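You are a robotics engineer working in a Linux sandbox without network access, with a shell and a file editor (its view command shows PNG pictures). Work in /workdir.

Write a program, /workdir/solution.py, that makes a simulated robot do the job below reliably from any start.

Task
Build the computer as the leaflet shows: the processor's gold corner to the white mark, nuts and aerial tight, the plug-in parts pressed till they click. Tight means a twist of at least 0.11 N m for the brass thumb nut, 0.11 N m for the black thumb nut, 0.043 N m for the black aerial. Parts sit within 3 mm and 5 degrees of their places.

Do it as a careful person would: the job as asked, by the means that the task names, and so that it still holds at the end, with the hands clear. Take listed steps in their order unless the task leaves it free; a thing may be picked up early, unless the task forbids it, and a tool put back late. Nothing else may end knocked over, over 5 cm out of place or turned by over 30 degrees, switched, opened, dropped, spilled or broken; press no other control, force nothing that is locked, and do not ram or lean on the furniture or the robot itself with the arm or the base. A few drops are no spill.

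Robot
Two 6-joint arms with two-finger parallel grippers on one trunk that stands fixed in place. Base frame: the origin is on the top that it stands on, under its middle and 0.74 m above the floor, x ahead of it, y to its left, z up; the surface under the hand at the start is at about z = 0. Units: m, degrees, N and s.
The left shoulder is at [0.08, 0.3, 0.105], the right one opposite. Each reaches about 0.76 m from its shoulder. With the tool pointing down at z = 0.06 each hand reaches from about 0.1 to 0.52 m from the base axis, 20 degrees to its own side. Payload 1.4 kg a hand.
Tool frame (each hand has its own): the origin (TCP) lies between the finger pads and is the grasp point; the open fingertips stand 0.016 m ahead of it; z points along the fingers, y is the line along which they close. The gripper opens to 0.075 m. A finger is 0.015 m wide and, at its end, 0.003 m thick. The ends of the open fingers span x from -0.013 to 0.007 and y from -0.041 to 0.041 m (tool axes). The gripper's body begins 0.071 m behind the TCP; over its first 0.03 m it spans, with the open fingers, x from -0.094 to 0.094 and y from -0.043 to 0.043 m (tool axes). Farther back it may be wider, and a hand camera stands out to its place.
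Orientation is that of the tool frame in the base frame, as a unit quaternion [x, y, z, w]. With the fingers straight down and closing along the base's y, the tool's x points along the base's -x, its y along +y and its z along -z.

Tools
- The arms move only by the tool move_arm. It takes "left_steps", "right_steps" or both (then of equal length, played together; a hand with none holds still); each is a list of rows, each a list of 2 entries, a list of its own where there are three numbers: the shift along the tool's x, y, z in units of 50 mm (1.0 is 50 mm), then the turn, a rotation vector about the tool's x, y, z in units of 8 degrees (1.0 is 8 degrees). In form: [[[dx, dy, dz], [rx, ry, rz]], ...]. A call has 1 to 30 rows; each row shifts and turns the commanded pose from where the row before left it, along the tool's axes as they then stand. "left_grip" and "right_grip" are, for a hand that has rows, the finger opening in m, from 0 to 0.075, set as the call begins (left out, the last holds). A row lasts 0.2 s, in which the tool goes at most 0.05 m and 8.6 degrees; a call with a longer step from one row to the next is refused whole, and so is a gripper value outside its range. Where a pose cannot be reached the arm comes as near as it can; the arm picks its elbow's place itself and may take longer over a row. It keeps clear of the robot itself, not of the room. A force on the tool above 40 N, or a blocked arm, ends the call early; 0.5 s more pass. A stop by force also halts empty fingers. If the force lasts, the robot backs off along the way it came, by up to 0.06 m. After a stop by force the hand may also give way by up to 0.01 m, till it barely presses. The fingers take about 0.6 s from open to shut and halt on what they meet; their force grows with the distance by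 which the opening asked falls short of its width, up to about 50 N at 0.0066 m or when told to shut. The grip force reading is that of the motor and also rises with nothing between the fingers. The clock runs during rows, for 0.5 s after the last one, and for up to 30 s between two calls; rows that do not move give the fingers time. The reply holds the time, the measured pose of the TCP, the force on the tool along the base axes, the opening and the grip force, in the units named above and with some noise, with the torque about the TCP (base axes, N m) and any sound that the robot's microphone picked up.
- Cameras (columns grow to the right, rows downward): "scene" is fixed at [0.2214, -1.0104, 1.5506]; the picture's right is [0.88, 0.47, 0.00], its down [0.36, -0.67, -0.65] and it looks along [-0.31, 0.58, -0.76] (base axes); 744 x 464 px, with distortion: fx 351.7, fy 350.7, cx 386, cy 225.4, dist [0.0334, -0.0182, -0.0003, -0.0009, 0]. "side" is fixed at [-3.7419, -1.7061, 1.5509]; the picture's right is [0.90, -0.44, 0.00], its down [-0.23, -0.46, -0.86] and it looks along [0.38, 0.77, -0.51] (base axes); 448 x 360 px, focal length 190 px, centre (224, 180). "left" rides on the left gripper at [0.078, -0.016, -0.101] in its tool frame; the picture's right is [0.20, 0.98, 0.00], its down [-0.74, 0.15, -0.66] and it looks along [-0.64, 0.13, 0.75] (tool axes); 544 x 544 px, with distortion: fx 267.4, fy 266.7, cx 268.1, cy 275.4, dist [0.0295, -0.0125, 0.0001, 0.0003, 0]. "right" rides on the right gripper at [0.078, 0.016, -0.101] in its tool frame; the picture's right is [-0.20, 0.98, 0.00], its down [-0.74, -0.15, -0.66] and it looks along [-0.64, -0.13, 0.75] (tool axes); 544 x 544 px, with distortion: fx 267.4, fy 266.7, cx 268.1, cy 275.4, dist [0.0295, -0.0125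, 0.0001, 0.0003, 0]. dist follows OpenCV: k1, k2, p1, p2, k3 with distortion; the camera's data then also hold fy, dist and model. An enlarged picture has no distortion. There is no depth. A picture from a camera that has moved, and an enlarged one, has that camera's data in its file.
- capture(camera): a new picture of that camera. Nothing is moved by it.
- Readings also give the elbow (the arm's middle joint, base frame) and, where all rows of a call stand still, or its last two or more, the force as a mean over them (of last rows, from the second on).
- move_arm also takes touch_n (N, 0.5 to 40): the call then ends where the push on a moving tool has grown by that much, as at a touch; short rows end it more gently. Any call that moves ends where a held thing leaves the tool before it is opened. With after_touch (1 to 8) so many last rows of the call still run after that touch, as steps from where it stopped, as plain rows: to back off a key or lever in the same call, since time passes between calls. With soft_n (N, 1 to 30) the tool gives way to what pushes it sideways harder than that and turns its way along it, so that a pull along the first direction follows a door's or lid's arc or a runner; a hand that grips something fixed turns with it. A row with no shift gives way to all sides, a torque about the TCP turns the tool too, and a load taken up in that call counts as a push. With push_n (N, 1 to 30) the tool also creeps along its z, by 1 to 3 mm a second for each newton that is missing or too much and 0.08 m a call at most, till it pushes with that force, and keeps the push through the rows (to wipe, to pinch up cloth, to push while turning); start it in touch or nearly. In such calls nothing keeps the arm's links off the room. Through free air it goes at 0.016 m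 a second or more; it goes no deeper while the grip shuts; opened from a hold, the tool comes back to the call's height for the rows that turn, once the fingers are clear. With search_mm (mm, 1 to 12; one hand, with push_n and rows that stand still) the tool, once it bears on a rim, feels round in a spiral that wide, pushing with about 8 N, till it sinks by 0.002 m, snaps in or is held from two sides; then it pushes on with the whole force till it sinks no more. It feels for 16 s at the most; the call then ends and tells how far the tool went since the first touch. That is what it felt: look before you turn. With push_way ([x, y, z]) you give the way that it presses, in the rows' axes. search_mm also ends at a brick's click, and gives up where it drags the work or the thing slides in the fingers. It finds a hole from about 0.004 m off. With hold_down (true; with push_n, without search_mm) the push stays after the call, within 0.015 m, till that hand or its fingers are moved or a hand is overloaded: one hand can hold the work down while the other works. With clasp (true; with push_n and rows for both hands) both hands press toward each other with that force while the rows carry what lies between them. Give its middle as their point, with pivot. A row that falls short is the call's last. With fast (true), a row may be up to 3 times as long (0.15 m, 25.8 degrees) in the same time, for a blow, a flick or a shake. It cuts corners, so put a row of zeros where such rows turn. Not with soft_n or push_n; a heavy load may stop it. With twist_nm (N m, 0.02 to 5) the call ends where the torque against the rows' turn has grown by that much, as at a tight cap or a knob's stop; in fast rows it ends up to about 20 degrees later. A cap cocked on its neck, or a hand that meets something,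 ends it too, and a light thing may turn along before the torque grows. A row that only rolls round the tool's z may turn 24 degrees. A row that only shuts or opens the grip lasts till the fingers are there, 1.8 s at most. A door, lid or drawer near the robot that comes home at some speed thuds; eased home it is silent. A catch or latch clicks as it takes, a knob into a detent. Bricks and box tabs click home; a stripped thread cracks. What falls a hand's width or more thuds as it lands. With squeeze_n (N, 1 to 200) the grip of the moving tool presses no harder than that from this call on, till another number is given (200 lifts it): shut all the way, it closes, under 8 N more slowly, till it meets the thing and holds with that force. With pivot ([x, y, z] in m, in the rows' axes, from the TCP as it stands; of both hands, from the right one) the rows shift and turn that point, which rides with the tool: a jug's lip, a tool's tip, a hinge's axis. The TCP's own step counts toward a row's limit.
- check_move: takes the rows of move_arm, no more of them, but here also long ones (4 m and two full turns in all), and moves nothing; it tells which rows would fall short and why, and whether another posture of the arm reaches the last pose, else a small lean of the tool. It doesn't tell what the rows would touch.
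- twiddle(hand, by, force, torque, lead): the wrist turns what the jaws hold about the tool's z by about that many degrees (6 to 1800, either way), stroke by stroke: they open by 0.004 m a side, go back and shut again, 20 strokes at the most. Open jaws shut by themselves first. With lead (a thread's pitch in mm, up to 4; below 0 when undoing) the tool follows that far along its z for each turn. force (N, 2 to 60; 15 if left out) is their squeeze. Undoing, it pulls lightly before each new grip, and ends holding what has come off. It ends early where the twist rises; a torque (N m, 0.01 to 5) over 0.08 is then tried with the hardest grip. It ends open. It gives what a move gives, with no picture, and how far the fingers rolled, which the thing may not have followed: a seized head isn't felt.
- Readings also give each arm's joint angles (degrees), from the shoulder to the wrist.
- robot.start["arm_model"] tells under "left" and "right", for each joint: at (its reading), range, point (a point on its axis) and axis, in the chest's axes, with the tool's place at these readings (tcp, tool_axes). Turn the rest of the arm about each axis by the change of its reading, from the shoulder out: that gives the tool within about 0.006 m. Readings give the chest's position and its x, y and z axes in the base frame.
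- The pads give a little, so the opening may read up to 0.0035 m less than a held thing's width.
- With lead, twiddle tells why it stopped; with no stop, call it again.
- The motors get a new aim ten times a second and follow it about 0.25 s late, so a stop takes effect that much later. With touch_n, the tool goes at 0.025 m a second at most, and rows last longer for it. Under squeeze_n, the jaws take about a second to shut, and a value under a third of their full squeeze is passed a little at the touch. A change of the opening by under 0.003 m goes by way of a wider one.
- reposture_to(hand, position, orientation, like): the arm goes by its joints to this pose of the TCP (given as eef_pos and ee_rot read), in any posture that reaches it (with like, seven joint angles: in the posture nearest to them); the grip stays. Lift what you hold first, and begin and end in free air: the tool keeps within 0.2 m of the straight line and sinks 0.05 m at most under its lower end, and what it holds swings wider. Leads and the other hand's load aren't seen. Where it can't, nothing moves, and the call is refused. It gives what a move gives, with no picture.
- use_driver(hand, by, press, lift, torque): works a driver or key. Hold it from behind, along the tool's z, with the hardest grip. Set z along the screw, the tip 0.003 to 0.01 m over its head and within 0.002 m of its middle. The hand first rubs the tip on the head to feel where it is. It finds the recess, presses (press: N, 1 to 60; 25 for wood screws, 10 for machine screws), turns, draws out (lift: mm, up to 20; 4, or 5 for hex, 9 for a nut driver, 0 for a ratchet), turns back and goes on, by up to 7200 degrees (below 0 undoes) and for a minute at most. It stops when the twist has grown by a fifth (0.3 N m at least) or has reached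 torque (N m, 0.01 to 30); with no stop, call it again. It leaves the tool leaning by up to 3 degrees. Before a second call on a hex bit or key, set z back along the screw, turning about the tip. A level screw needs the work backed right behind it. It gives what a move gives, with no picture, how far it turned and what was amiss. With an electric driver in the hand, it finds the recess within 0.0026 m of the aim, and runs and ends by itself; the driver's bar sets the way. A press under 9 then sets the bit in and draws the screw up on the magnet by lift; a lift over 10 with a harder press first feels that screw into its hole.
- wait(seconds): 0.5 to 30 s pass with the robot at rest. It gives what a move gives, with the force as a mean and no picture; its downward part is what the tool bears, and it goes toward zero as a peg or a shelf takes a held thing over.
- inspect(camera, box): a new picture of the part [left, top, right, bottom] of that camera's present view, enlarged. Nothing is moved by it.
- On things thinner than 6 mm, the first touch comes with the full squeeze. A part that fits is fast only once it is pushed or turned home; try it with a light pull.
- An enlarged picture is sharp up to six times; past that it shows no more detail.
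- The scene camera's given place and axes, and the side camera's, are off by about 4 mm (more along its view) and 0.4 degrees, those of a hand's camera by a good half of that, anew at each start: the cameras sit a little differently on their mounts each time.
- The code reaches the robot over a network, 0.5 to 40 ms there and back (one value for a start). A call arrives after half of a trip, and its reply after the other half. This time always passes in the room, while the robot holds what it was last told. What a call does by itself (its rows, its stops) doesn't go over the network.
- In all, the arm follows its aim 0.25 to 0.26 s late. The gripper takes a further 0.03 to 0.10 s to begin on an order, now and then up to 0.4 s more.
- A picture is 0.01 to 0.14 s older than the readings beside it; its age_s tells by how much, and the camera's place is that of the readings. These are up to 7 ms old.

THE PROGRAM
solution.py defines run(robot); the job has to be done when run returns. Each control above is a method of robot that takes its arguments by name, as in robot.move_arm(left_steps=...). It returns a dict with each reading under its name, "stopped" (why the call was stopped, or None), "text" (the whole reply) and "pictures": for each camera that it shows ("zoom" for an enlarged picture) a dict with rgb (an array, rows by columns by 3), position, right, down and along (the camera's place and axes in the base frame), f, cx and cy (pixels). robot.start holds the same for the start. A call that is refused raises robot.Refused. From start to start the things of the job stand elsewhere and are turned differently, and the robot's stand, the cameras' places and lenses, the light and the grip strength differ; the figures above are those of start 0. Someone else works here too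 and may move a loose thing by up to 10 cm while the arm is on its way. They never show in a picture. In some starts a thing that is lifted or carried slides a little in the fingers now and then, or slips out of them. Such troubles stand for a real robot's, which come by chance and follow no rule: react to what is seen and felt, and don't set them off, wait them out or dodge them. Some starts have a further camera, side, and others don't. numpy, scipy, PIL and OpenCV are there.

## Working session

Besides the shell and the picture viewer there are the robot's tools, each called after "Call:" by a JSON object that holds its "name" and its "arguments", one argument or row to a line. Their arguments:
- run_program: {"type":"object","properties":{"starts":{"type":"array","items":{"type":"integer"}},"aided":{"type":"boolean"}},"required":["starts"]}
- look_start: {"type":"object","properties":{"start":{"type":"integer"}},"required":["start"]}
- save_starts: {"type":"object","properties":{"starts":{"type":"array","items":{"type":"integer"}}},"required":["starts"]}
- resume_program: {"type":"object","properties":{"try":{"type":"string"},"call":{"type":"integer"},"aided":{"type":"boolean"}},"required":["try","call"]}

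Start 0 reads:
t: 0.0
left_eef_pos: [0.3968, 0.2971, 0.11]
left_ee_rot: [-0.001, 1.0, -0.002, -0.013]
left_contact_force: [0.4, -0.8, -0.7]
left_ft_torque: [0.01, 0.01, 0.03]
left_opening: 0.075
left_finger_force: 0.0
left_joint angles: [0.3, 25.8, 0.0, 76.5, 79.2, 89.8, 0.5]
left_elbow: [0.195, 0.2992, 0.343]
right_eef_pos: [0.3968, -0.2969, 0.1185]
right_ee_rot: [0.001, 1.0, 0.002, -0.02]
right_contact_force: [0.7, 0.1, 0.3]
right_ft_torque: [0.03, 0.03, 0.0]
right_opening: 0.075
right_finger_force: 0.1
right_joint angles: [0.3, 26.7, 0.0, 73.5, 82.1, 89.8, 0.5]
right_elbow: [0.1988, -0.299, 0.341]
chest position: [0.0001, 0.0, 0.1049]
chest axes: [[1.0, 0.0, 0.0], [0.0, 1.0, 0.0], [0.0, 0.0, 1.0]]
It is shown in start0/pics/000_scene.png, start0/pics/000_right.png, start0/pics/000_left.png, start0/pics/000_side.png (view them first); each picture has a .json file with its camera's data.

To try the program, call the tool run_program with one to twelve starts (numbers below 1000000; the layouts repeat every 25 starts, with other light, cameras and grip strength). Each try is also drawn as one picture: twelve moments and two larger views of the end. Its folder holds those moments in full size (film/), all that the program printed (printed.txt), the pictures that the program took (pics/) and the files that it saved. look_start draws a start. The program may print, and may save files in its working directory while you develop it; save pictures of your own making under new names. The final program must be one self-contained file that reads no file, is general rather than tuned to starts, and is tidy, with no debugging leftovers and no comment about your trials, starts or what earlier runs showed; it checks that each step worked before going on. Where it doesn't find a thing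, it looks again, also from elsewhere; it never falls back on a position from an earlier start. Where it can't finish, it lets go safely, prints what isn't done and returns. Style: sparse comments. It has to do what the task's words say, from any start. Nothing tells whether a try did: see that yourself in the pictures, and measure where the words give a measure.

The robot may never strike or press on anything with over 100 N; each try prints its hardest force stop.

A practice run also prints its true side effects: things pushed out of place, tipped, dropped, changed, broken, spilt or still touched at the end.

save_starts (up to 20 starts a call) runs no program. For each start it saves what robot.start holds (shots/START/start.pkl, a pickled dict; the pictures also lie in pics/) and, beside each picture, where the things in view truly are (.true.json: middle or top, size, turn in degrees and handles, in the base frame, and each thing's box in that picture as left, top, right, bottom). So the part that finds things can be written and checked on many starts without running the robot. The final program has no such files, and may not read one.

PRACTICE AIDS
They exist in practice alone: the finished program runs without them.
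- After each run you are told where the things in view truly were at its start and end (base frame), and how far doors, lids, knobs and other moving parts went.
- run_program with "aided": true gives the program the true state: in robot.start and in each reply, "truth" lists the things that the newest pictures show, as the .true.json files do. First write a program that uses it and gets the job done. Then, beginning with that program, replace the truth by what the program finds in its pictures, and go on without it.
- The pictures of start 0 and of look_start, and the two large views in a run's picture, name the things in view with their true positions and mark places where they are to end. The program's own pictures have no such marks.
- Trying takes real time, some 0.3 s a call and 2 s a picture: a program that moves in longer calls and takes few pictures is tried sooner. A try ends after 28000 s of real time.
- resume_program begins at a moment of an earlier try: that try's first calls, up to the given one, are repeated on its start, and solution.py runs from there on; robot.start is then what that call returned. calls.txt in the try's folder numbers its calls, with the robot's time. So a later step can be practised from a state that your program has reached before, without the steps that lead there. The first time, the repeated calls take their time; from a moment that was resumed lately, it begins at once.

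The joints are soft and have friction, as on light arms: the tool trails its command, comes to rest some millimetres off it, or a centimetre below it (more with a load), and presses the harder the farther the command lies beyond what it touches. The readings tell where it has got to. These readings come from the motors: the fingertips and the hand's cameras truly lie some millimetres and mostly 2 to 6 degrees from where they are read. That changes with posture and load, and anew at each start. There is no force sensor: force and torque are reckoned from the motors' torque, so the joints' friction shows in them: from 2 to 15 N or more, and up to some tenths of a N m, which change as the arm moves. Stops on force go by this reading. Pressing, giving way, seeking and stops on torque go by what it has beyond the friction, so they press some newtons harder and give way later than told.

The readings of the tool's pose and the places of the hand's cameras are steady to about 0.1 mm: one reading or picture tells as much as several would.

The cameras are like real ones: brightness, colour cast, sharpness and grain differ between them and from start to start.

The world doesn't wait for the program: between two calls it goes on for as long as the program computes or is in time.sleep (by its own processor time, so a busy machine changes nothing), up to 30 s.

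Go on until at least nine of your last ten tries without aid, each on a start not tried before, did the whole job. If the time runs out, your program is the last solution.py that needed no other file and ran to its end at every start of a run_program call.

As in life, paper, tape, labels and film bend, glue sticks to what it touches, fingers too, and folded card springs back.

```bash
cd /workdir; ls -laR . | head -60; for f in start0/pics/*.json; do echo $f; cat $f; echo; done; nproc; free -g; python3 -V
```

```text
.:
total 16
drwxr-xr-x  4 agent agent 4096 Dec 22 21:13 .
drwxr-xr-x 22 root  root  4096 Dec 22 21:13 ..
drwxr-xr-x  2 agent agent 4096 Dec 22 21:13 pics
drwxr-xr-x  3 agent agent 4096 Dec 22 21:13 start0

./pics:
total 8
drwxr-xr-x 2 agent agent 4096 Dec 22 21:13 .
drwxr-xr-x 4 agent agent 4096 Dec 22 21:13 ..

./start0:
total 12
drwxr-xr-x 3 agent agent 4096 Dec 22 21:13 .
drwxr-xr-x 4 agent agent 4096 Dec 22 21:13 ..
drwxr-xr-x 2 agent agent 4096 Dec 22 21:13 pics

./start0/pics:
total 1528
drwxr-xr-x 2 agent agent   4096 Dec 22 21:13 .
drwxr-xr-x 3 agent agent   4096 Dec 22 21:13 ..
-rw-r--r-- 1 agent agent    275 Jan  1  1970 000_left.json
-rw-r--r-- 1 agent agent 327563 Jan  1  1970 000_left.png
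-rw-r--r-- 1 agent agent    276 Jan  1  1970 000_right.json
-rw-r--r-- 1 agent agent 451644 Jan  1  1970 000_right.png
-rw-r--r-- 1 agent agent    278 Jan  1  1970 000_scene.json
-rw-r--r-- 1 agent agent 486183 Jan  1  1970 000_scene.png
-rw-r--r-- 1 agent agent    197 Jan  1  1970 000_side.json
-rw-r--r-- 1 agent agent 269824 Jan  1  1970 000_side.png
start0/pics/000_left.json
{"position": [0.3219, 0.281, 0.2126], "right": [-0.2047, 0.9788, 0.0035], "down": [0.7553, 0.1557, 0.6366], "along": [0.6226, 0.1329, -0.7712], "f": 267.4, "cx": 268.1, "cy": 275.4, "fy": 266.7, "dist": [0.0295, -0.0125, 0.0001, 0.0003, 0], "model": "radial", "age_s": 0.125}
start0/pics/000_right.json
{"position": [0.3222, -0.281, 0.2216], "right": [0.2058, 0.9786, -0.003], "down": [0.763, -0.1585, 0.6266], "along": [0.6127, -0.1314, -0.7794], "f": 267.4, "cx": 268.1, "cy": 275.4, "fy": 266.7, "dist": [0.0295, -0.0125, 0.0001, 0.0003, 0], "model": "radial", "age_s": 0.116}
start0/pics/000_scene.json
{"position": [0.2214, -1.0104, 1.5506], "right": [0.8835, 0.4684, 0.0], "down": [0.3554, -0.6704, -0.6513], "along": [-0.3051, 0.5755, -0.7588], "f": 351.7, "cx": 386.0, "cy": 225.4, "fy": 350.7, "dist": [0.0334, -0.0182, -0.0003, -0.0009, 0], "model": "radial", "age_s": 0.103}
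start0/pics/000_side.json
{"position": [-3.7419, -1.7061, 1.5509], "right": [0.8965, -0.443, 0.0], "down": [-0.226, -0.4573, -0.8601], "along": [0.381, 0.7711, -0.5101], "f": 189.6, "cx": 224.0, "cy": 180.0, "age_s": 0.096}
2
               total        used        free      shared  buff/cache   available
Mem:               3           0           3           0           0           3
Swap:              0           0           0
Python 3.13.15
```

View /workdir/start0/pics/000_scene.png

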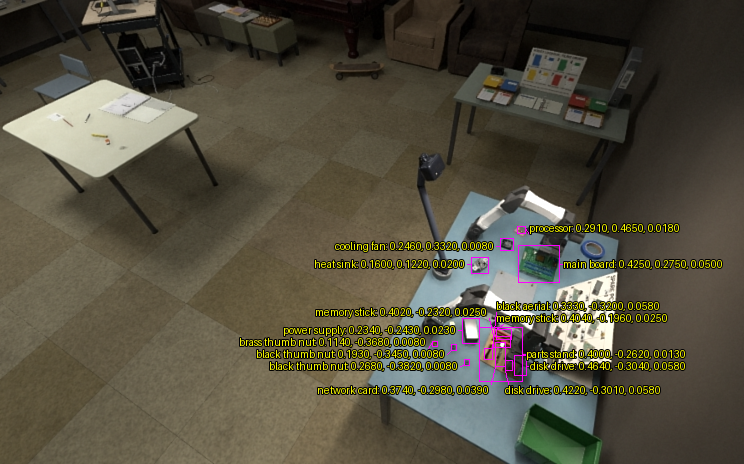

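View /workdir/start0/pics/000_right.png

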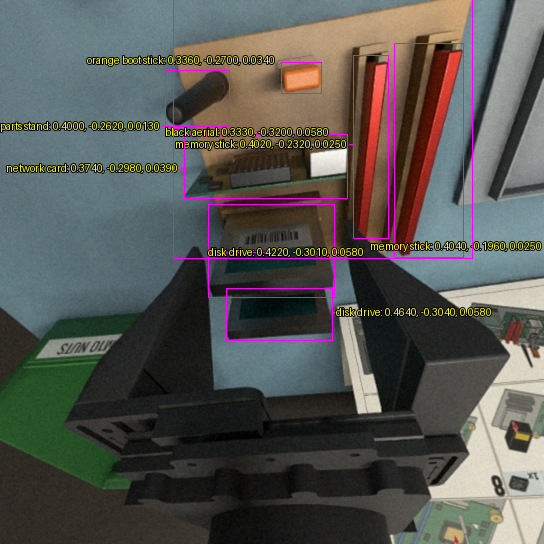

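View /workdir/start0/pics/000_left.png

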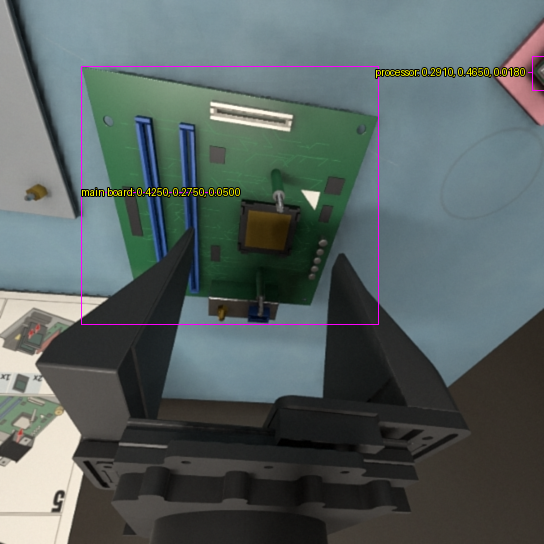

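View /workdir/start0/pics/000_side.png

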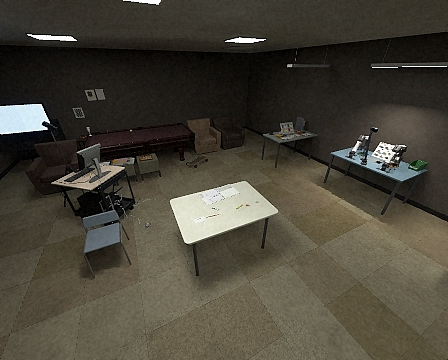

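Call:
{"name": "save_starts", "arguments": {
  "starts": [0,1,2,3,4,5,6,7,8,9,10,11]
}}

```text
shots/0: start.pkl, pics/000_scene.true.json, pics/000_right.true.json, pics/000_left.true.json, pics/000_side.true.json
shots/1: start.pkl, pics/000_scene.true.json, pics/000_right.true.json, pics/000_left.true.json, pics/000_side.true.json
shots/2: start.pkl, pics/000_scene.true.json, pics/000_right.true.json, pics/000_left.true.json, pics/000_side.true.json
shots/3: start.pkl, pics/000_scene.true.json, pics/000_right.true.json, pics/000_left.true.json, pics/000_side.true.json
shots/4: start.pkl, pics/000_scene.true.json, pics/000_right.true.json, pics/000_left.true.json, pics/000_side.true.json
shots/5: start.pkl, pics/000_scene.true.json, pics/000_right.true.json, pics/000_left.true.json, pics/000_side.true.json
shots/6: start.pkl, pics/000_scene.true.json, pics/000_right.true.json, pics/000_left.true.json, pics/000_side.true.json
shots/7: start.pkl, pics/000_scene.true.json, pics/000_right.true.json, pics/000_left.true.json, pics/000_side.true.json
shots/8: start.pkl, pics/000_scene.true.json, pics/000_right.true.json, pics/000_left.true.json, pics/000_side.true.json
shots/9: start.pkl, pics/000_scene.true.json, pics/000_right.true.json, pics/000_left.true.json, pics/000_side.true.json
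shots/10: start.pkl, pics/000_scene.true.json, pics/000_right.true.json, pics/000_left.true.json, pics/000_side.true.json
shots/11: start.pkl, pics/000_scene.true.json, pics/000_right.true.json, pics/000_left.true.json, pics/000_side.true.json
```

```bash
cd /workdir; ls -la shots/0 shots/0/pics; cat shots/0/pics/000_scene.true.json; echo; cat shots/0/pics/000_right.true.json; echo; python3 -c "
import pickle
d=pickle.load(open('shots/0/start.pkl','rb'))
for k,v in d.items():
    if k=='pictures':
        for c,p in v.items(): print(c,{a:(b if a!='rgb' else b.shape) for a,b in p.items()})
    else: print(k,v)
"; pip list 2>/dev/null
```

```text
shots/0:
total 3236
drwxr-xr-x  3 agent agent    4096 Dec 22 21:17 .
drwxr-xr-x 14 agent agent    4096 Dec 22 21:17 ..
drwxr-xr-x  2 agent agent    4096 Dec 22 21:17 pics
-rw-r--r--  1 agent agent 3300466 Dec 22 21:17 start.pkl

shots/0/pics:
total 1584
drwxr-xr-x 2 agent agent   4096 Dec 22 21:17 .
drwxr-xr-x 3 agent agent   4096 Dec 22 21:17 ..
-rw-r--r-- 1 agent agent    275 Jan  1  1970 000_left.json
-rw-r--r-- 1 agent agent 344194 Jan  1  1970 000_left.png
-rw-r--r-- 1 agent agent   2377 Jan  1  1970 000_left.true.json
-rw-r--r-- 1 agent agent    276 Jan  1  1970 000_right.json
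-rw-r--r-- 1 agent agent 467910 Jan  1  1970 000_right.png
-rw-r--r-- 1 agent agent   2549 Jan  1  1970 000_right.true.json
-rw-r--r-- 1 agent agent    278 Jan  1  1970 000_scene.json
-rw-r--r-- 1 agent agent 477463 Jan  1  1970 000_scene.png
-rw-r--r-- 1 agent agent   2758 Jan  1  1970 000_scene.true.json
-rw-r--r-- 1 agent agent    197 Jan  1  1970 000_side.json
-rw-r--r-- 1 agent agent 278904 Jan  1  1970 000_side.png
-rw-r--r-- 1 agent agent   2323 Jan  1  1970 000_side.true.json
{"time_s": 0.0, "things": [{"name": "main board", "centre": [0.425, 0.275, 0.05], "size": [0.17, 0.17, 0.056], "yaw": -89.0, "tilt": 0, "foot_top_z": [0.022, 0.078], "box": [518, 245, 559, 282]}, {"name": "processor", "centre": [0.291, 0.465, 0.018], "size": [0.038, 0.038, 0.004], "yaw": -21.0, "tilt": 0, "foot_top_z": [0.016, 0.02], "box": [517, 226, 525, 233]}, {"name": "heat sink", "centre": [0.16, 0.122, 0.02], "size": [0.056, 0.106, 0.039], "yaw": -23.0, "tilt": 0, "foot_top_z": [0.0, 0.039], "box": [471, 257, 488, 273]}, {"name": "power supply", "centre": [0.234, -0.243, 0.023], "size": [0.055, 0.095, 0.045], "yaw": 27.0, "tilt": 0, "foot_top_z": [0.0, 0.045], "box": [462, 318, 479, 343]}, {"name": "black thumb nut", "centre": [0.193, -0.345, 0.008], "size": [0.021, 0.021, 0.015], "yaw": -112.0, "tilt": 0, "foot_top_z": [0.0, 0.015], "box": [451, 344, 456, 350]}, {"name": "memory stick", "centre": [0.404, -0.196, 0.025], "size": [0.007, 0.133, 0.034], "yaw": -93.0, "tilt": 0, "foot_top_z": [0.008, 0.042], "box": [496, 329, 511, 339]}, {"name": "disk drive", "centre": [0.464, -0.304, 0.058], "size": [0.07, 0.01, 0.1], "yaw": -93.0, "tilt": 0, "foot_top_z": [0.008, 0.108], "box": [514, 355, 526, 375]}, {"name": "brass thumb nut", "centre": [0.114, -0.368, 0.008], "size": [0.021, 0.021, 0.015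], "yaw": -119.0, "tilt": 0, "foot_top_z": [0.0, 0.015], "box": [432, 341, 437, 346]}, {"name": "black thumb nut", "centre": [0.268, -0.382, 0.008], "size": [0.021, 0.021, 0.015], "yaw": -112.0, "tilt": 0, "foot_top_z": [0.0, 0.015], "box": [464, 359, 469, 365]}, {"name": "memory stick", "centre": [0.402, -0.232, 0.025], "size": [0.007, 0.133, 0.034], "yaw": -93.0, "tilt": 0, "foot_top_z": [0.008, 0.042], "box": [493, 336, 510, 347]}, {"name": "disk drive", "centre": [0.422, -0.301, 0.058], "size": [0.07, 0.01, 0.1], "yaw": -93.0, "tilt": 0, "foot_top_z": [0.008, 0.108], "box": [505, 360, 512, 370]}, {"name": "cooling fan", "centre": [0.246, 0.332, 0.008], "size": [0.056, 0.056, 0.015], "yaw": -88.0, "tilt": 0, "foot_top_z": [0.0, 0.015], "box": [500, 238, 513, 250]}, {"name": "network card", "centre": [0.374, -0.298, 0.039], "size": [0.094, 0.015, 0.062], "yaw": -93.0, "tilt": 3, "foot_top_z": [0.007, 0.07], "box": [495, 342, 505, 366]}, {"name": "orange boot stick", "centre": [0.336, -0.27, 0.034], "size": [0.018, 0.008, 0.052], "yaw": -93.0, "tilt": 0, "foot_top_z": [0.008, 0.06]}, {"name": "black aerial", "centre": [0.333, -0.32, 0.058], "size": [0.014, 0.014, 0.1], "yaw": -93.0, "tilt": 0, "foot_top_z": [0.008, 0.108], "box": [484, 348, 492, 359]}, {"name": "parts stand", "centre": [0.4, -0.262, 0.013], "size": [0.17, 0.17, 0.026], "yaw": -93.0, "tilt": 0, "foot_top_z": [0.0, 0.026], "box": [479, 327, 522, 381]}]}
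{"time_s": 0.0, "things": [{"name": "main board", "centre": [0.425, 0.275, 0.05], "size": [0.17, 0.17, 0.056], "yaw": -89.0, "tilt": 0, "foot_top_z": [0.022, 0.078]}, {"name": "processor", "centre": [0.291, 0.465, 0.018], "size": [0.038, 0.038, 0.004], "yaw": -21.0, "tilt": 0, "foot_top_z": [0.016, 0.02]}, {"name": "heat sink", "centre": [0.16, 0.122, 0.02], "size": [0.056, 0.106, 0.039], "yaw": -23.0, "tilt": 0, "foot_top_z": [0.0, 0.039]}, {"name": "power supply", "centre": [0.234, -0.243, 0.023], "size": [0.055, 0.095, 0.045], "yaw": 27.0, "tilt": 0, "foot_top_z": [0.0, 0.045]}, {"name": "black thumb nut", "centre": [0.193, -0.345, 0.008], "size": [0.021, 0.021, 0.015], "yaw": -112.0, "tilt": 0, "foot_top_z": [0.0, 0.015]}, {"name": "memory stick", "centre": [0.404, -0.196, 0.025], "size": [0.007, 0.133, 0.034], "yaw": -93.0, "tilt": 0, "foot_top_z": [0.008, 0.042], "box": [394, 43, 463, 257]}, {"name": "disk drive", "centre": [0.464, -0.304, 0.058], "size": [0.07, 0.01, 0.1], "yaw": -93.0, "tilt": 0, "foot_top_z": [0.008, 0.108], "box": [226, 288, 332, 340]}, {"name": "brass thumb nut", "centre": [0.114, -0.368, 0.008], "size": [0.021, 0.021, 0.015], "yaw": -119.0, "tilt": 0, "foot_top_z": [0.0, 0.015]}, {"name": "black thumb nut", "centre": [0.268, -0.382, 0.008], "size": [0.021, 0.021, 0.015], "yaw": -112.0, "tilt": 0, "foot_top_z": [0.0, 0.015]}, {"name": "memory stick", "centre": [0.402, -0.232, 0.025], "size": [0.007, 0.133, 0.034], "yaw": -93.0, "tilt": 0, "foot_top_z": [0.008, 0.042], "box": [353, 55, 388, 238]}, {"name": "disk drive", "centre": [0.422, -0.301, 0.058], "size": [0.07, 0.01, 0.1], "yaw": -93.0, "tilt": 0, "foot_top_z": [0.008, 0.108], "box": [208, 204, 334, 297]}, {"name": "cooling fan", "centre": [0.246, 0.332, 0.008], "size": [0.056, 0.056, 0.015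], "yaw": -88.0, "tilt": 0, "foot_top_z": [0.0, 0.015]}, {"name": "network card", "centre": [0.374, -0.298, 0.039], "size": [0.094, 0.015, 0.062], "yaw": -93.0, "tilt": 3, "foot_top_z": [0.007, 0.07], "box": [184, 134, 347, 198]}, {"name": "orange boot stick", "centre": [0.336, -0.27, 0.034], "size": [0.018, 0.008, 0.052], "yaw": -93.0, "tilt": 0, "foot_top_z": [0.008, 0.06], "box": [281, 62, 321, 93]}, {"name": "black aerial", "centre": [0.333, -0.32, 0.058], "size": [0.014, 0.014, 0.1], "yaw": -93.0, "tilt": 0, "foot_top_z": [0.008, 0.108], "box": [165, 70, 229, 126]}, {"name": "parts stand", "centre": [0.4, -0.262, 0.013], "size": [0.17, 0.17, 0.026], "yaw": -93.0, "tilt": 0, "foot_top_z": [0.0, 0.026], "box": [173, -4, 472, 258]}]}
stopped None
text t: 0.0
left_eef_pos: [0.3968, 0.2971, 0.11]
left_ee_rot: [-0.001, 1.0, -0.002, -0.013]
left_contact_force: [0.4, -0.8, -0.7]
left_ft_torque: [0.01, 0.01, 0.03]
left_opening: 0.075
left_finger_force: 0.0
left_joint angles: [0.3, 25.8, 0.0, 76.5, 79.2, 89.8, 0.5]
left_elbow: [0.195, 0.2992, 0.343]
right_eef_pos: [0.3968, -0.2969, 0.1185]
right_ee_rot: [0.001, 1.0, 0.002, -0.02]
right_contact_force: [0.7, 0.1, 0.3]
right_ft_torque: [0.03, 0.03, 0.0]
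right_opening: 0.075
right_finger_force: 0.1
right_joint angles: [0.3, 26.7, 0.0, 73.5, 82.1, 89.8, 0.5]
right_elbow: [0.1988, -0.299, 0.341]
chest position: [0.0001, 0.0, 0.1049]
chest axes: [[1.0, 0.0, 0.0], [0.0, 1.0, 0.0], [0.0, 0.0, 1.0]]
t 0.0
left_eef_pos [0.3968, 0.2971, 0.11]
left_ee_rot [-0.001, 1.0, -0.002, -0.013]
left_contact_force [0.4, -0.8, -0.7]
left_ft_torque [0.01, 0.01, 0.03]
left_opening 0.075
left_finger_force 0.0
left_joint angles [0.3, 25.8, 0.0, 76.5, 79.2, 89.8, 0.5]
left_elbow [0.195, 0.2992, 0.343]
right_eef_pos [0.3968, -0.2969, 0.1185]
right_ee_rot [0.001, 1.0, 0.002, -0.02]
right_contact_force [0.7, 0.1, 0.3]
right_ft_torque [0.03, 0.03, 0.0]
right_opening 0.075
right_finger_force 0.1
right_joint angles [0.3, 26.7, 0.0, 73.5, 82.1, 89.8, 0.5]
right_elbow [0.1988, -0.299, 0.341]
chest position [0.0001, 0.0, 0.1049]
chest axes [[1.0, 0.0, 0.0], [0.0, 1.0, 0.0], [0.0, 0.0, 1.0]]
scene {'position': array([ 0.2214, -1.0104,  1.5506]), 'right': array([0.8835, 0.4684, 0.    ]), 'down': array([ 0.3554, -0.6704, -0.6513]), 'along': array([-0.3051,  0.5755, -0.7588]), 'f': 351.7, 'cx': 386.0, 'cy': 225.4, 'fy': 350.7, 'dist': array([ 0.0334, -0.0182, -0.0003, -0.0009,  0.    ]), 'model': 'radial', 'age_s': 0.103, 'rgb': (464, 744, 3)}
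right {'position': array([ 0.3222, -0.281 ,  0.2216]), 'right': array([ 0.2058,  0.9786, -0.003 ]), 'down': array([ 0.763 , -0.1585,  0.6266]), 'along': array([ 0.6127, -0.1314, -0.7794]), 'f': 267.4, 'cx': 268.1, 'cy': 275.4, 'fy': 266.7, 'dist': array([ 0.0295, -0.0125,  0.0001,  0.0003,  0.    ]), 'model': 'radial', 'age_s': 0.116, 'rgb': (544, 544, 3)}
left {'position': array([0.3219, 0.281 , 0.2126]), 'right': array([-0.2047,  0.9788,  0.0035]), 'down': array([0.7553, 0.1557, 0.6366]), 'along': array([ 0.6226,  0.1329, -0.7712]), 'f': 267.4, 'cx': 268.1, 'cy': 275.4, 'fy': 266.7, 'dist': array([ 0.0295, -0.0125,  0.0001,  0.0003,  0.    ]), 'model': 'radial', 'age_s': 0.125, 'rgb': (544, 544, 3)}
side {'position': array([-3.7419, -1.7061,  1.5509]), 'right': array([ 0.8965, -0.443 ,  0.    ]), 'down': array([-0.226 , -0.4573, -0.8601]), 'along': array([ 0.381 ,  0.7711, -0.5101]), 'f': 189.6, 'cx': 224.0, 'cy': 180.0, 'age_s': 0.096, 'rgb': (360, 448, 3)}
arm_model {'left': {'at': [0.35, 25.84, 0.0, 76.47, 79.22, 89.81, 0.47], 'range': [[-148.0, 173.0], [-88.0, 118.0], [0.0, 0.0], [2.0, 175.0], [-88.0, 88.0], [2.0, 178.0], [-118.0, 118.0]], 'point': [[0.06, 0.3, -0.0409], [0.08, 0.2999, 0.0], [0.08, 0.2999, 0.0], [0.1951, 0.2992, 0.2376], [0.4472, 0.2976, 0.2441], [0.4847, 0.2974, 0.169], [0.4443, 0.2976, 0.1348]], 'axis': [[0.0, 0.0, -1.0], [0.0061, 1.0, 0.0], [0.0, 0.0, 0.0], [0.0061, 1.0, 0.0], [0.0061, 1.0, 0.0], [0.9996, -0.0061, -0.0267], [0.0267, 0.0031, 0.9996]], 'slides': [False, False, False, False, False, False, False], 'tcp': [0.3968, 0.2971, 0.005], 'tool_axes': [[-0.9996, -0.0022, 0.0267], [-0.0023, 1.0, -0.003], [-0.0267, -0.0031, -0.9996]]}, 'right': {'at': [0.33, 26.7, 0.0, 73.45, 82.12, 89.77, 0.48], 'range': [[-148.0, 173.0], [-88.0, 118.0], [0.0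, 0.0], [2.0, 175.0], [-88.0, 88.0], [2.0, 178.0], [-118.0, 118.0]], 'point': [[0.06, -0.3, -0.0409], [0.08, -0.2999, 0.0], [0.08, -0.2999, 0.0], [0.1986, -0.2992, 0.2359], [0.4503, -0.2977, 0.2518], [0.4869, -0.2975, 0.1763], [0.446, -0.2976, 0.1426]], 'axis': [[0.0, 0.0, 1.0], [-0.0058, 1.0, 0.0], [0.0, 0.0, 0.0], [-0.0058, 1.0, 0.0], [-0.0058, 1.0, 0.0], [-0.9992, -0.0058, 0.0396], [-0.0396, 0.0038, -0.9992]], 'slides': [False, False, False, False, False, False, False], 'tcp': [0.3969, -0.297, 0.0134], 'tool_axes': [[-0.9992, 0.0026, 0.0396], [0.0028, 1.0, 0.0037], [-0.0396, 0.0038, -0.9992]]}}
```

Call:
{"name": "save_starts", "arguments": {
  "starts": [12,13,14,15,16,17,18,19,20,21,22,23,24]
}}

```text
shots/12: start.pkl, pics/000_scene.true.json, pics/000_right.true.json, pics/000_left.true.json, pics/000_side.true.json
shots/13: start.pkl, pics/000_scene.true.json, pics/000_right.true.json, pics/000_left.true.json, pics/000_side.true.json
shots/14: start.pkl, pics/000_scene.true.json, pics/000_right.true.json, pics/000_left.true.json, pics/000_side.true.json
shots/15: start.pkl, pics/000_scene.true.json, pics/000_right.true.json, pics/000_left.true.json, pics/000_side.true.json
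shots/16: start.pkl, pics/000_scene.true.json, pics/000_right.true.json, pics/000_left.true.json, pics/000_side.true.json
shots/17: start.pkl, pics/000_scene.true.json, pics/000_right.true.json, pics/000_left.true.json, pics/000_side.true.json
shots/18: start.pkl, pics/000_scene.true.json, pics/000_right.true.json, pics/000_left.true.json, pics/000_side.true.json
shots/19: start.pkl, pics/000_scene.true.json, pics/000_right.true.json, pics/000_left.true.json, pics/000_side.true.json
shots/20: start.pkl, pics/000_scene.true.json, pics/000_right.true.json, pics/000_left.true.json, pics/000_side.true.json
shots/21: start.pkl, pics/000_scene.true.json, pics/000_right.true.json, pics/000_left.true.json, pics/000_side.true.json
shots/22: start.pkl, pics/000_scene.true.json, pics/000_right.true.json, pics/000_left.true.json, pics/000_side.true.json
shots/23: start.pkl, pics/000_scene.true.json, pics/000_right.true.json, pics/000_left.true.json, pics/000_side.true.json
shots/24: start.pkl, pics/000_scene.true.json, pics/000_right.true.json, pics/000_left.true.json, pics/000_side.true.json
```

Call:
{"name": "look_start", "arguments": {
  "start": 4
}}

```text
t: 0.0
left_eef_pos: [0.3931, 0.2967, 0.1105]
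left_ee_rot: [0.0, 1.0, -0.002, -0.019]
left_contact_force: [0.7, -0.6, 0.2]
left_ft_torque: [-0.01, 0.01, -0.02]
left_opening: 0.075
left_finger_force: 0.0
left_joint angles: [0.4, 25.7, 0.0, 76.7, 79.8, 89.7, 0.4]
left_elbow: [0.1939, 0.2991, 0.3431]
right_eef_pos: [0.3977, -0.297, 0.1177]
right_ee_rot: [0.001, 1.0, 0.002, -0.019]
right_contact_force: [0.2, 0.3, -0.5]
right_ft_torque: [-0.01, -0.01, 0.0]
right_opening: 0.075
right_finger_force: 0.0
right_joint angles: [0.4, 26.7, 0.0, 73.5, 81.9, 89.8, 0.4]
right_elbow: [0.1989, -0.299, 0.3409]
chest position: [0.0001, 0.0, 0.1051]
chest axes: [[1.0, 0.0, 0.0], [0.0, 1.0, 0.0], [0.0, 0.0, 1.0]]
pictures: runs/003_start4/pics/000_scene.png, runs/003_start4/pics/000_right.png, runs/003_start4/pics/000_left.png, runs/003_start4/pics/000_side.png
```

```bash
cd /workdir; mkdir -p tmp; python3 -c "
from PIL import Image
import numpy as np
im=Image.open('shots/0/pics/000_scene.png').crop((380,160,660,464)).resize((1120,1216),Image.LANCZOS); im.save('tmp/a.png')
W=Image.new('RGB',(544*3,544*2))
for i,s in enumerate([1,2,3]):
    W.paste(Image.open(f'shots/{s}/pics/000_left.png'),(544*i,0)); W.paste(Image.open(f'shots/{s}/pics/000_right.png'),(544*i,544))
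W.save('tmp/b.png')
"; python3 - <<E
import json
seen={}
for s in range(25):
    for c in ['scene','left','right','side']:
        d=json.load(open(f'/workdir/shots/{s}/pics/000_{c}.true.json'))
        for t in d['things']:
            if t['name'] not in seen or len(t)>len(seen[t['name']]): seen[t['name']]=t
        if len(d)>2: print(d.keys())
for k,v in seen.items(): print(v)
E
```

```text
{'name': 'main board', 'centre': [0.425, 0.275, 0.05], 'size': [0.17, 0.17, 0.056], 'yaw': -89.0, 'tilt': 0, 'foot_top_z': [0.022, 0.078], 'box': [518, 245, 559, 282]}
{'name': 'processor', 'centre': [0.291, 0.465, 0.018], 'size': [0.038, 0.038, 0.004], 'yaw': -21.0, 'tilt': 0, 'foot_top_z': [0.016, 0.02], 'box': [517, 226, 525, 233]}
{'name': 'heat sink', 'centre': [0.16, 0.122, 0.02], 'size': [0.056, 0.106, 0.039], 'yaw': -23.0, 'tilt': 0, 'foot_top_z': [0.0, 0.039], 'box': [471, 257, 488, 273]}
{'name': 'power supply', 'centre': [0.234, -0.243, 0.023], 'size': [0.055, 0.095, 0.045], 'yaw': 27.0, 'tilt': 0, 'foot_top_z': [0.0, 0.045], 'box': [462, 318, 479, 343]}
{'name': 'black thumb nut', 'centre': [0.193, -0.345, 0.008], 'size': [0.021, 0.021, 0.015], 'yaw': -112.0, 'tilt': 0, 'foot_top_z': [0.0, 0.015], 'box': [451, 344, 456, 350]}
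{'name': 'memory stick', 'centre': [0.404, -0.196, 0.025], 'size': [0.007, 0.133, 0.034], 'yaw': -93.0, 'tilt': 0, 'foot_top_z': [0.008, 0.042], 'box': [496, 329, 511, 339]}
{'name': 'disk drive', 'centre': [0.464, -0.304, 0.058], 'size': [0.07, 0.01, 0.1], 'yaw': -93.0, 'tilt': 0, 'foot_top_z': [0.008, 0.108], 'box': [514, 355, 526, 375]}
{'name': 'brass thumb nut', 'centre': [0.114, -0.368, 0.008], 'size': [0.021, 0.021, 0.015], 'yaw': -119.0, 'tilt': 0, 'foot_top_z': [0.0, 0.015], 'box': [432, 341, 437, 346]}
{'name': 'cooling fan', 'centre': [0.246, 0.332, 0.008], 'size': [0.056, 0.056, 0.015], 'yaw': -88.0, 'tilt': 0, 'foot_top_z': [0.0, 0.015], 'box': [500, 238, 513, 250]}
{'name': 'network card', 'centre': [0.374, -0.298, 0.039], 'size': [0.094, 0.015, 0.062], 'yaw': -93.0, 'tilt': 3, 'foot_top_z': [0.007, 0.07], 'box': [495, 342, 505, 366]}
{'name': 'orange boot stick', 'centre': [0.336, -0.27, 0.034], 'size': [0.018, 0.008, 0.052], 'yaw': -93.0, 'tilt': 0, 'foot_top_z': [0.008, 0.06], 'box': [281, 62, 321, 93]}
{'name': 'black aerial', 'centre': [0.333, -0.32, 0.058], 'size': [0.014, 0.014, 0.1], 'yaw': -93.0, 'tilt': 0, 'foot_top_z': [0.008, 0.108], 'box': [484, 348, 492, 359]}
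{'name': 'parts stand', 'centre': [0.4, -0.262, 0.013], 'size': [0.17, 0.17, 0.026], 'yaw': -93.0, 'tilt': 0, 'foot_top_z': [0.0, 0.026], 'box': [479, 327, 522, 381]}
{'name': 'pink block', 'centre': [0.356, 0.468, 0.008], 'size': [0.056, 0.056, 0.016], 'yaw': -64.0, 'tilt': 0, 'foot_top_z': [0.0, 0.016], 'box': [443, 117, 541, 208]}
{'name': 'computer frame', 'centre': [0.35, 0.0, 0.016], 'size': [0.3, 0.2, 0.032], 'yaw': -90.0, 'tilt': 0, 'foot_top_z': [0.0, 0.032], 'box': [527, 218, 570, 233]}
{'name': 'board rest', 'centre': [0.393, 0.286, 0.011], 'size': [0.14, 0.14, 0.022], 'yaw': -93.0, 'tilt': 0, 'foot_top_z': [0.0, 0.022], 'box': [94, 201, 119, 207]}
{'name': 'masking tape', 'centre': [0.66, 0.5, 0.013], 'size': [0.112, 0.112, 0.025], 'yaw': -90.0, 'tilt': 0, 'foot_top_z': [0.0, 0.025], 'box': [60, 158, 75, 164]}
{'name': 'leaflet', 'centre': [0.648, 0.104, 0.133], 'size': [0.42, 0.193, 0.265], 'yaw': -94.0, 'tilt': 0, 'foot_top_z': [0.0, 0.265], 'box': [73, 198, 123, 235]}
```

View /workdir/tmp/a.png

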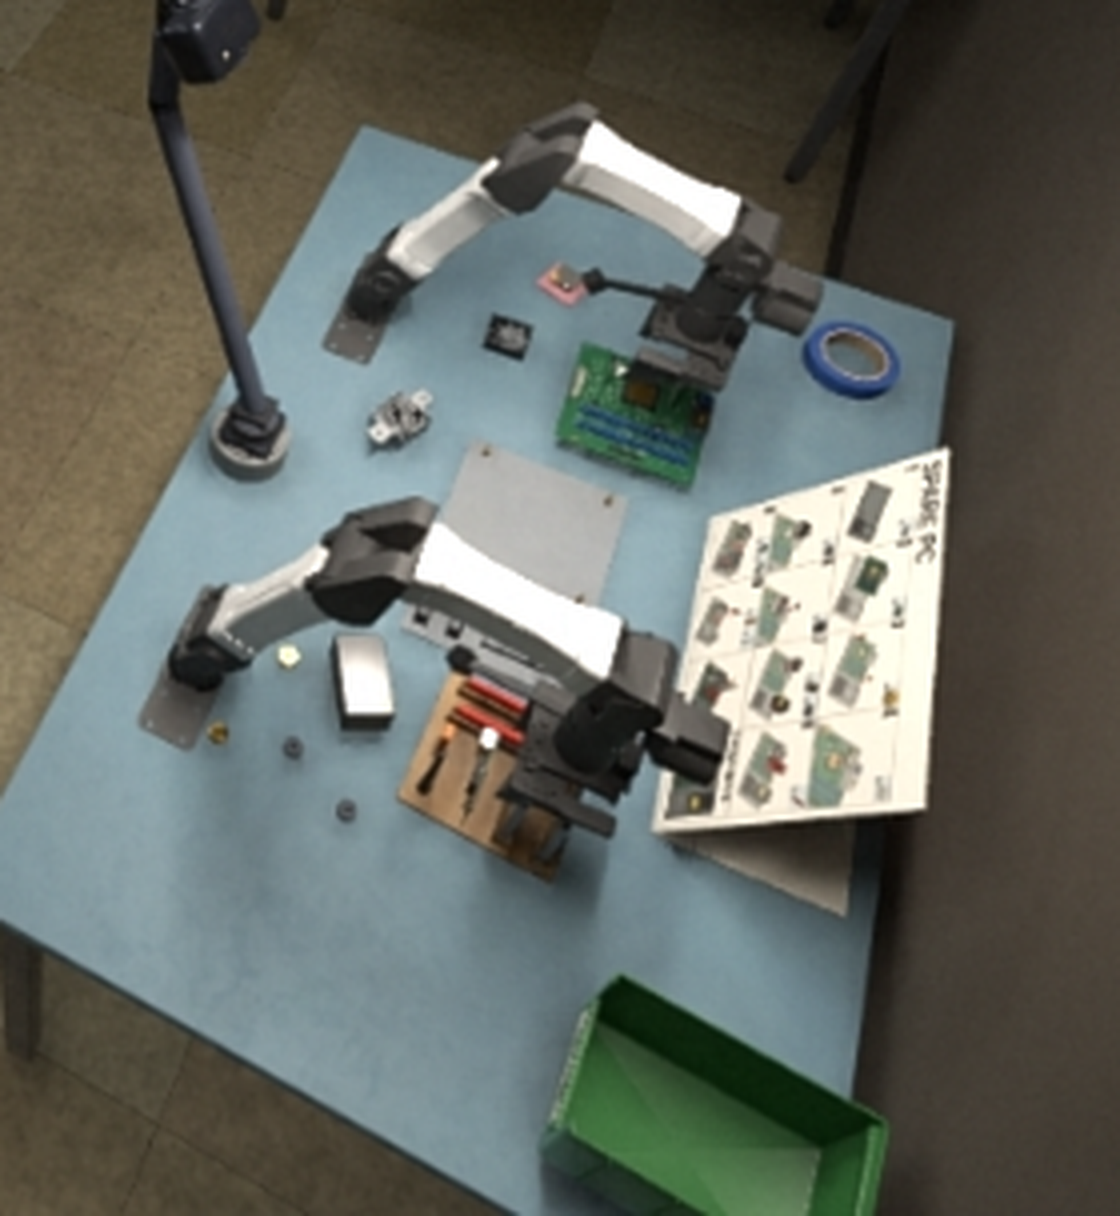

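View /workdir/tmp/b.png

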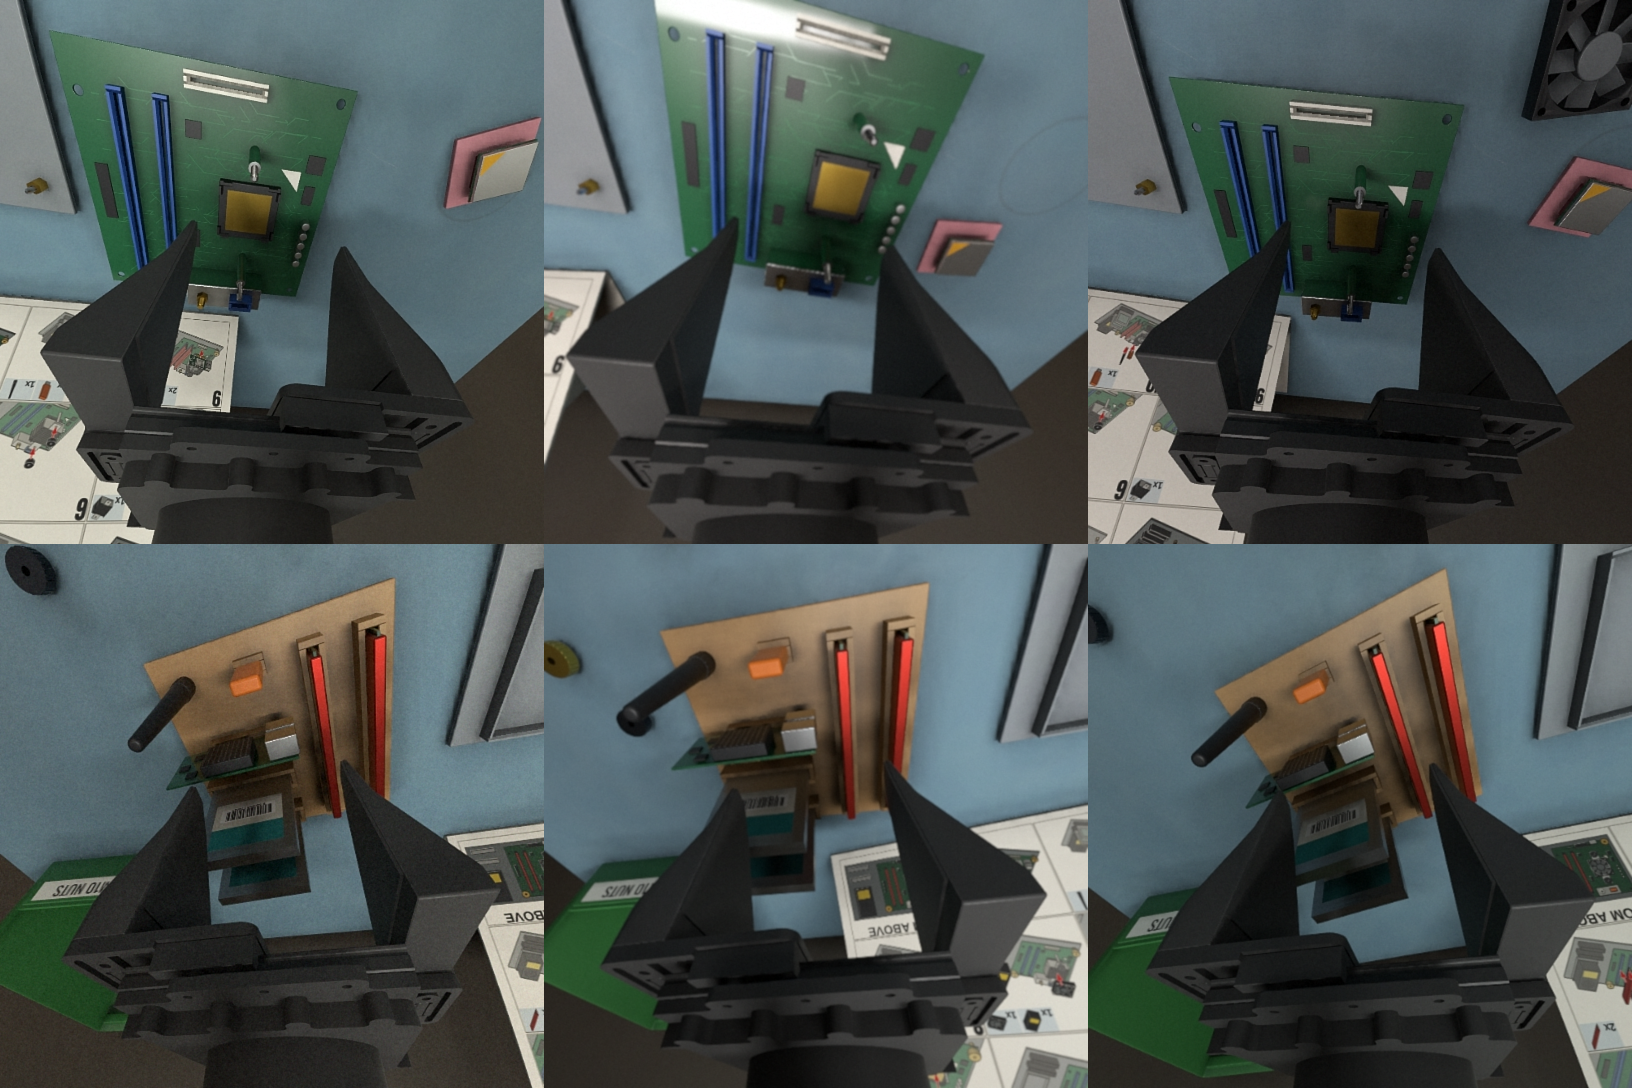

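```bash
cd /workdir; mkdir -p dev; cat > dev/base0.py <<'E'
import numpy as np, cv2, pickle
from scipy.spatial.transform import Rotation as Rot
DOWN=np.diag([-1.,1,-1])
def rz(d): return Rot.from_euler('z',d,degrees=True).as_matrix()
def ry(d): return Rot.from_euler('y',d,degrees=True).as_matrix()
def rx(d): return Rot.from_euler('x',d,degrees=True).as_matrix()
class Arm:
    def __init__(s,robot,side):
        s.r=robot; s.side=side; s.read(robot.start); s.cp=s.p.copy(); s.cR=s.R.copy()
    def read(s,o):
        s.o=o; s.p=np.array(o[s.side+'_eef_pos']); s.R=Rot.from_quat(o[s.side+'_ee_rot']).as_matrix()
    def rows(s,p,R,step=0.03,ang=6,hold=0):
        p=np.array(p,float)
        rv=Rot.from_matrix(s.cR.T@R).as_rotvec()
        n=int(max(1,np.ceil(np.linalg.norm(p-s.cp)/step),np.ceil(np.degrees(np.linalg.norm(rv))/ang)))
        out=[];d=(p-s.cp)/n
        for i in range(n):
            out.append([list(s.cR.T@d/0.05),list(np.degrees(rv)/n/8)])
            s.cR=s.cR@Rot.from_rotvec(rv/n).as_matrix()
        s.cp=p
        return out+[[[0,0,0],[0,0,0]]]*hold
    def go(s,p,R=None,grip=None,step=0.03,ang=6,hold=0,**kw):
        R=s.cR if R is None else R
        rows=s.rows(p,R,step,ang,hold)
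        for i in range(0,len(rows),30):
            a={s.side+'_steps':rows[i:i+30]}
            if grip is not None: a[s.side+'_grip']=grip
            o=s.r.move_arm(**a,**kw); s.read(o)
        print(s.side,'t',o['t'],'cmd',np.round(s.cp,4),'err',np.round((s.p-s.cp)*1000,1),np.round(np.degrees(Rot.from_matrix(s.R@s.cR.T).as_rotvec()),2),o['stopped'],o[s.side+'_contact_force'],o[s.side+'_joint angles'],list(o.get('pictures',{})))
        return o
E
cat dev/base0.py - > solution.py <<'E'
def run(robot):
    print([a for a in dir(robot) if not a.startswith('_')])
    L=Arm(robot,'left');R=Arm(robot,'right')
    o=R.go([0.38,-0.3,0.25],DOWN)
    print(o['text']); print(o.keys())
    R.go([0.42,-0.15,0.33],ry(-45)@DOWN)
    o=robot.capture(camera='right'); print(o['text']);print(o.keys())
    R.go([0.42,-0.15,0.36],ry(-60)@DOWN)
    robot.capture(camera='right')
    o=robot.inspect(camera='right',box=[100,0,444,260]); print(o['text']);print({k:(v if k!='rgb' else v.shape) for k,v in o['pictures']['zoom'].items()})
    print(o.get('truth'))
E
```

```text
(no output)
```

Call:
{"name": "run_program", "arguments": {
  "starts": [0],
  "aided": true
}}

```text
start 0: the program ran to its end; ended at 4 s after 6 calls; force stops 0; side effects: none; picture: runs/004_start0/film.png
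truly, at the start (base frame, m): main board middle [0.425, 0.275, 0.05], turned -89.0 degrees; processor middle [0.291, 0.465, 0.018], turned -21.0 degrees; heat sink middle [0.16, 0.122, 0.02], turned -23.0 degrees; power supply middle [0.234, -0.243, 0.023], turned 27.0 degrees; black thumb nut middle [0.193, -0.345, 0.008], turned -112.0 degrees; memory stick middle [0.404, -0.196, 0.025], turned -93.0 degrees; disk drive middle [0.464, -0.304, 0.058], turned -93.0 degrees; brass thumb nut middle [0.114, -0.368, 0.008], turned -119.0 degrees; black thumb nut middle [0.268, -0.382, 0.008], turned -112.0 degrees; memory stick middle [0.402, -0.232, 0.025], turned -93.0 degrees; disk drive middle [0.422, -0.301, 0.058], turned -93.0 degrees; cooling fan middle [0.246, 0.332, 0.008], turned -88.0 degrees; network card middle [0.374, -0.298, 0.039], turned -93.0 degrees; orange boot stick middle [0.336, -0.27, 0.034], turned -93.0 degrees; black aerial middle [0.333, -0.32, 0.058], turned -93.0 degrees; parts stand middle [0.4, -0.262, 0.013], turned -93.0 degrees
truly, at the end (base frame, m): main board middle [0.425, 0.275, 0.05], turned -89.0 degrees; processor middle [0.291, 0.465, 0.018], turned -21.0 degrees; heat sink middle [0.16, 0.122, 0.02], turned -23.0 degrees; power supply middle [0.234, -0.243, 0.023], turned 27.0 degrees; black thumb nut middle [0.193, -0.345, 0.008], turned -112.0 degrees; memory stick middle [0.404, -0.196, 0.025], turned -93.0 degrees; disk drive middle [0.464, -0.304, 0.058], turned -93.0 degrees; brass thumb nut middle [0.114, -0.368, 0.008], turned -119.0 degrees; black thumb nut middle [0.268, -0.382, 0.008], turned -112.0 degrees; memory stick middle [0.402, -0.232, 0.025], turned -93.0 degrees; disk drive middle [0.422, -0.301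, 0.058], turned -93.0 degrees; cooling fan middle [0.246, 0.332, 0.008], turned -88.0 degrees; network card middle [0.374, -0.298, 0.039], turned -93.0 degrees; black aerial middle [0.333, -0.32, 0.058], turned -93.0 degrees; pink block middle [0.291, 0.465, 0.008], turned -111.0 degrees; parts stand middle [0.4, -0.262, 0.013], turned -93.0 degrees
), 'right': array([0.1079, 0.9783, 0.177 ]), 'down': array([-0.1669, -0.1576,  0.9733]), 'along': array([ 0.98  , -0.1345,  0.1463]), 'f': 427.1, 'cx': 266.0, 'cy': 439.4, 'age_s': 0.123, 'rgb': (544, 544, 3)}
[{'name': 'main board', 'centre': [0.425, 0.275, 0.05], 'size': [0.17, 0.17, 0.056], 'yaw': -89.0, 'tilt': 0, 'foot_top_z': [0.022, 0.078]}, {'name': 'processor', 'centre': [0.291, 0.465, 0.018], 'size': [0.038, 0.038, 0.004], 'yaw': -21.0, 'tilt': 0, 'foot_top_z': [0.016, 0.02]}, {'name': 'heat sink', 'centre': [0.16, 0.122, 0.02], 'size': [0.056, 0.106, 0.039], 'yaw': -23.0, 'tilt': 0, 'foot_top_z': [0.0, 0.039]}, {'name': 'power supply', 'centre': [0.234, -0.243, 0.023], 'size': [0.055, 0.095, 0.045], 'yaw': 27.0, 'tilt': 0, 'foot_top_z': [0.0, 0.045]}, {'name': 'black thumb nut', 'centre': [0.193, -0.345, 0.008], 'size': [0.021, 0.021, 0.015], 'yaw': -112.0, 'tilt': 0, 'foot_top_z': [0.0, 0.015]}, {'name': 'memory stick', 'centre': [0.404, -0.196, 0.025], 'size': [0.007, 0.133, 0.034], 'yaw': -93.0, 'tilt': 0, 'foot_top_z': [0.008, 0.042]}, {'name': 'disk drive', 'centre': [0.464, -0.304, 0.058], 'size': [0.07, 0.01, 0.1], 'yaw': -93.0, 'tilt': 0, 'foot_top_z': [0.008, 0.108]}, {'name': 'brass thumb nut', 'centre': [0.114, -0.368, 0.008], 'size': [0.021, 0.021, 0.015], 'yaw': -119.0, 'tilt': 0, 'foot_top_z': [0.0, 0.015]}, {'name': 'black thumb nut', 'centre': [0.268, -0.382, 0.008], 'size': [0.021, 0.021, 0.015],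 'yaw': -112.0, 'tilt': 0, 'foot_top_z': [0.0, 0.015]}, {'name': 'memory stick', 'centre': [0.402, -0.232, 0.025], 'size': [0.007, 0.133, 0.034], 'yaw': -93.0, 'tilt': 0, 'foot_top_z': [0.008, 0.042]}, {'name': 'disk drive', 'centre': [0.422, -0.301, 0.058], 'size': [0.07, 0.01, 0.1], 'yaw': -93.0, 'tilt': 0, 'foot_top_z': [0.008, 0.108]}, {'name': 'cooling fan', 'centre': [0.246, 0.332, 0.008], 'size': [0.056, 0.056, 0.015], 'yaw': -88.0, 'tilt': 0, 'foot_top_z': [0.0, 0.015]}, {'name': 'network card', 'centre': [0.374, -0.298, 0.039], 'size': [0.094, 0.015, 0.062], 'yaw': -93.0, 'tilt': 3, 'foot_top_z': [0.007, 0.07]}, {'name': 'black aerial', 'centre': [0.333, -0.32, 0.058], 'size': [0.014, 0.014, 0.1], 'yaw': -93.0, 'tilt': 0, 'foot_top_z': [0.008, 0.108]}, {'name': 'pink block', 'centre': [0.291, 0.465, 0.008], 'size': [0.056, 0.056, 0.016], 'yaw': -111.0, 'tilt': 0, 'foot_top_z': [0.0, 0.016]}, {'name': 'parts stand', 'centre': [0.4, -0.262, 0.013], 'size': [0.17, 0.17, 0.026], 'yaw': -93.0, 'tilt': 0, 'foot_top_z': [0.0, 0.026]}]
```

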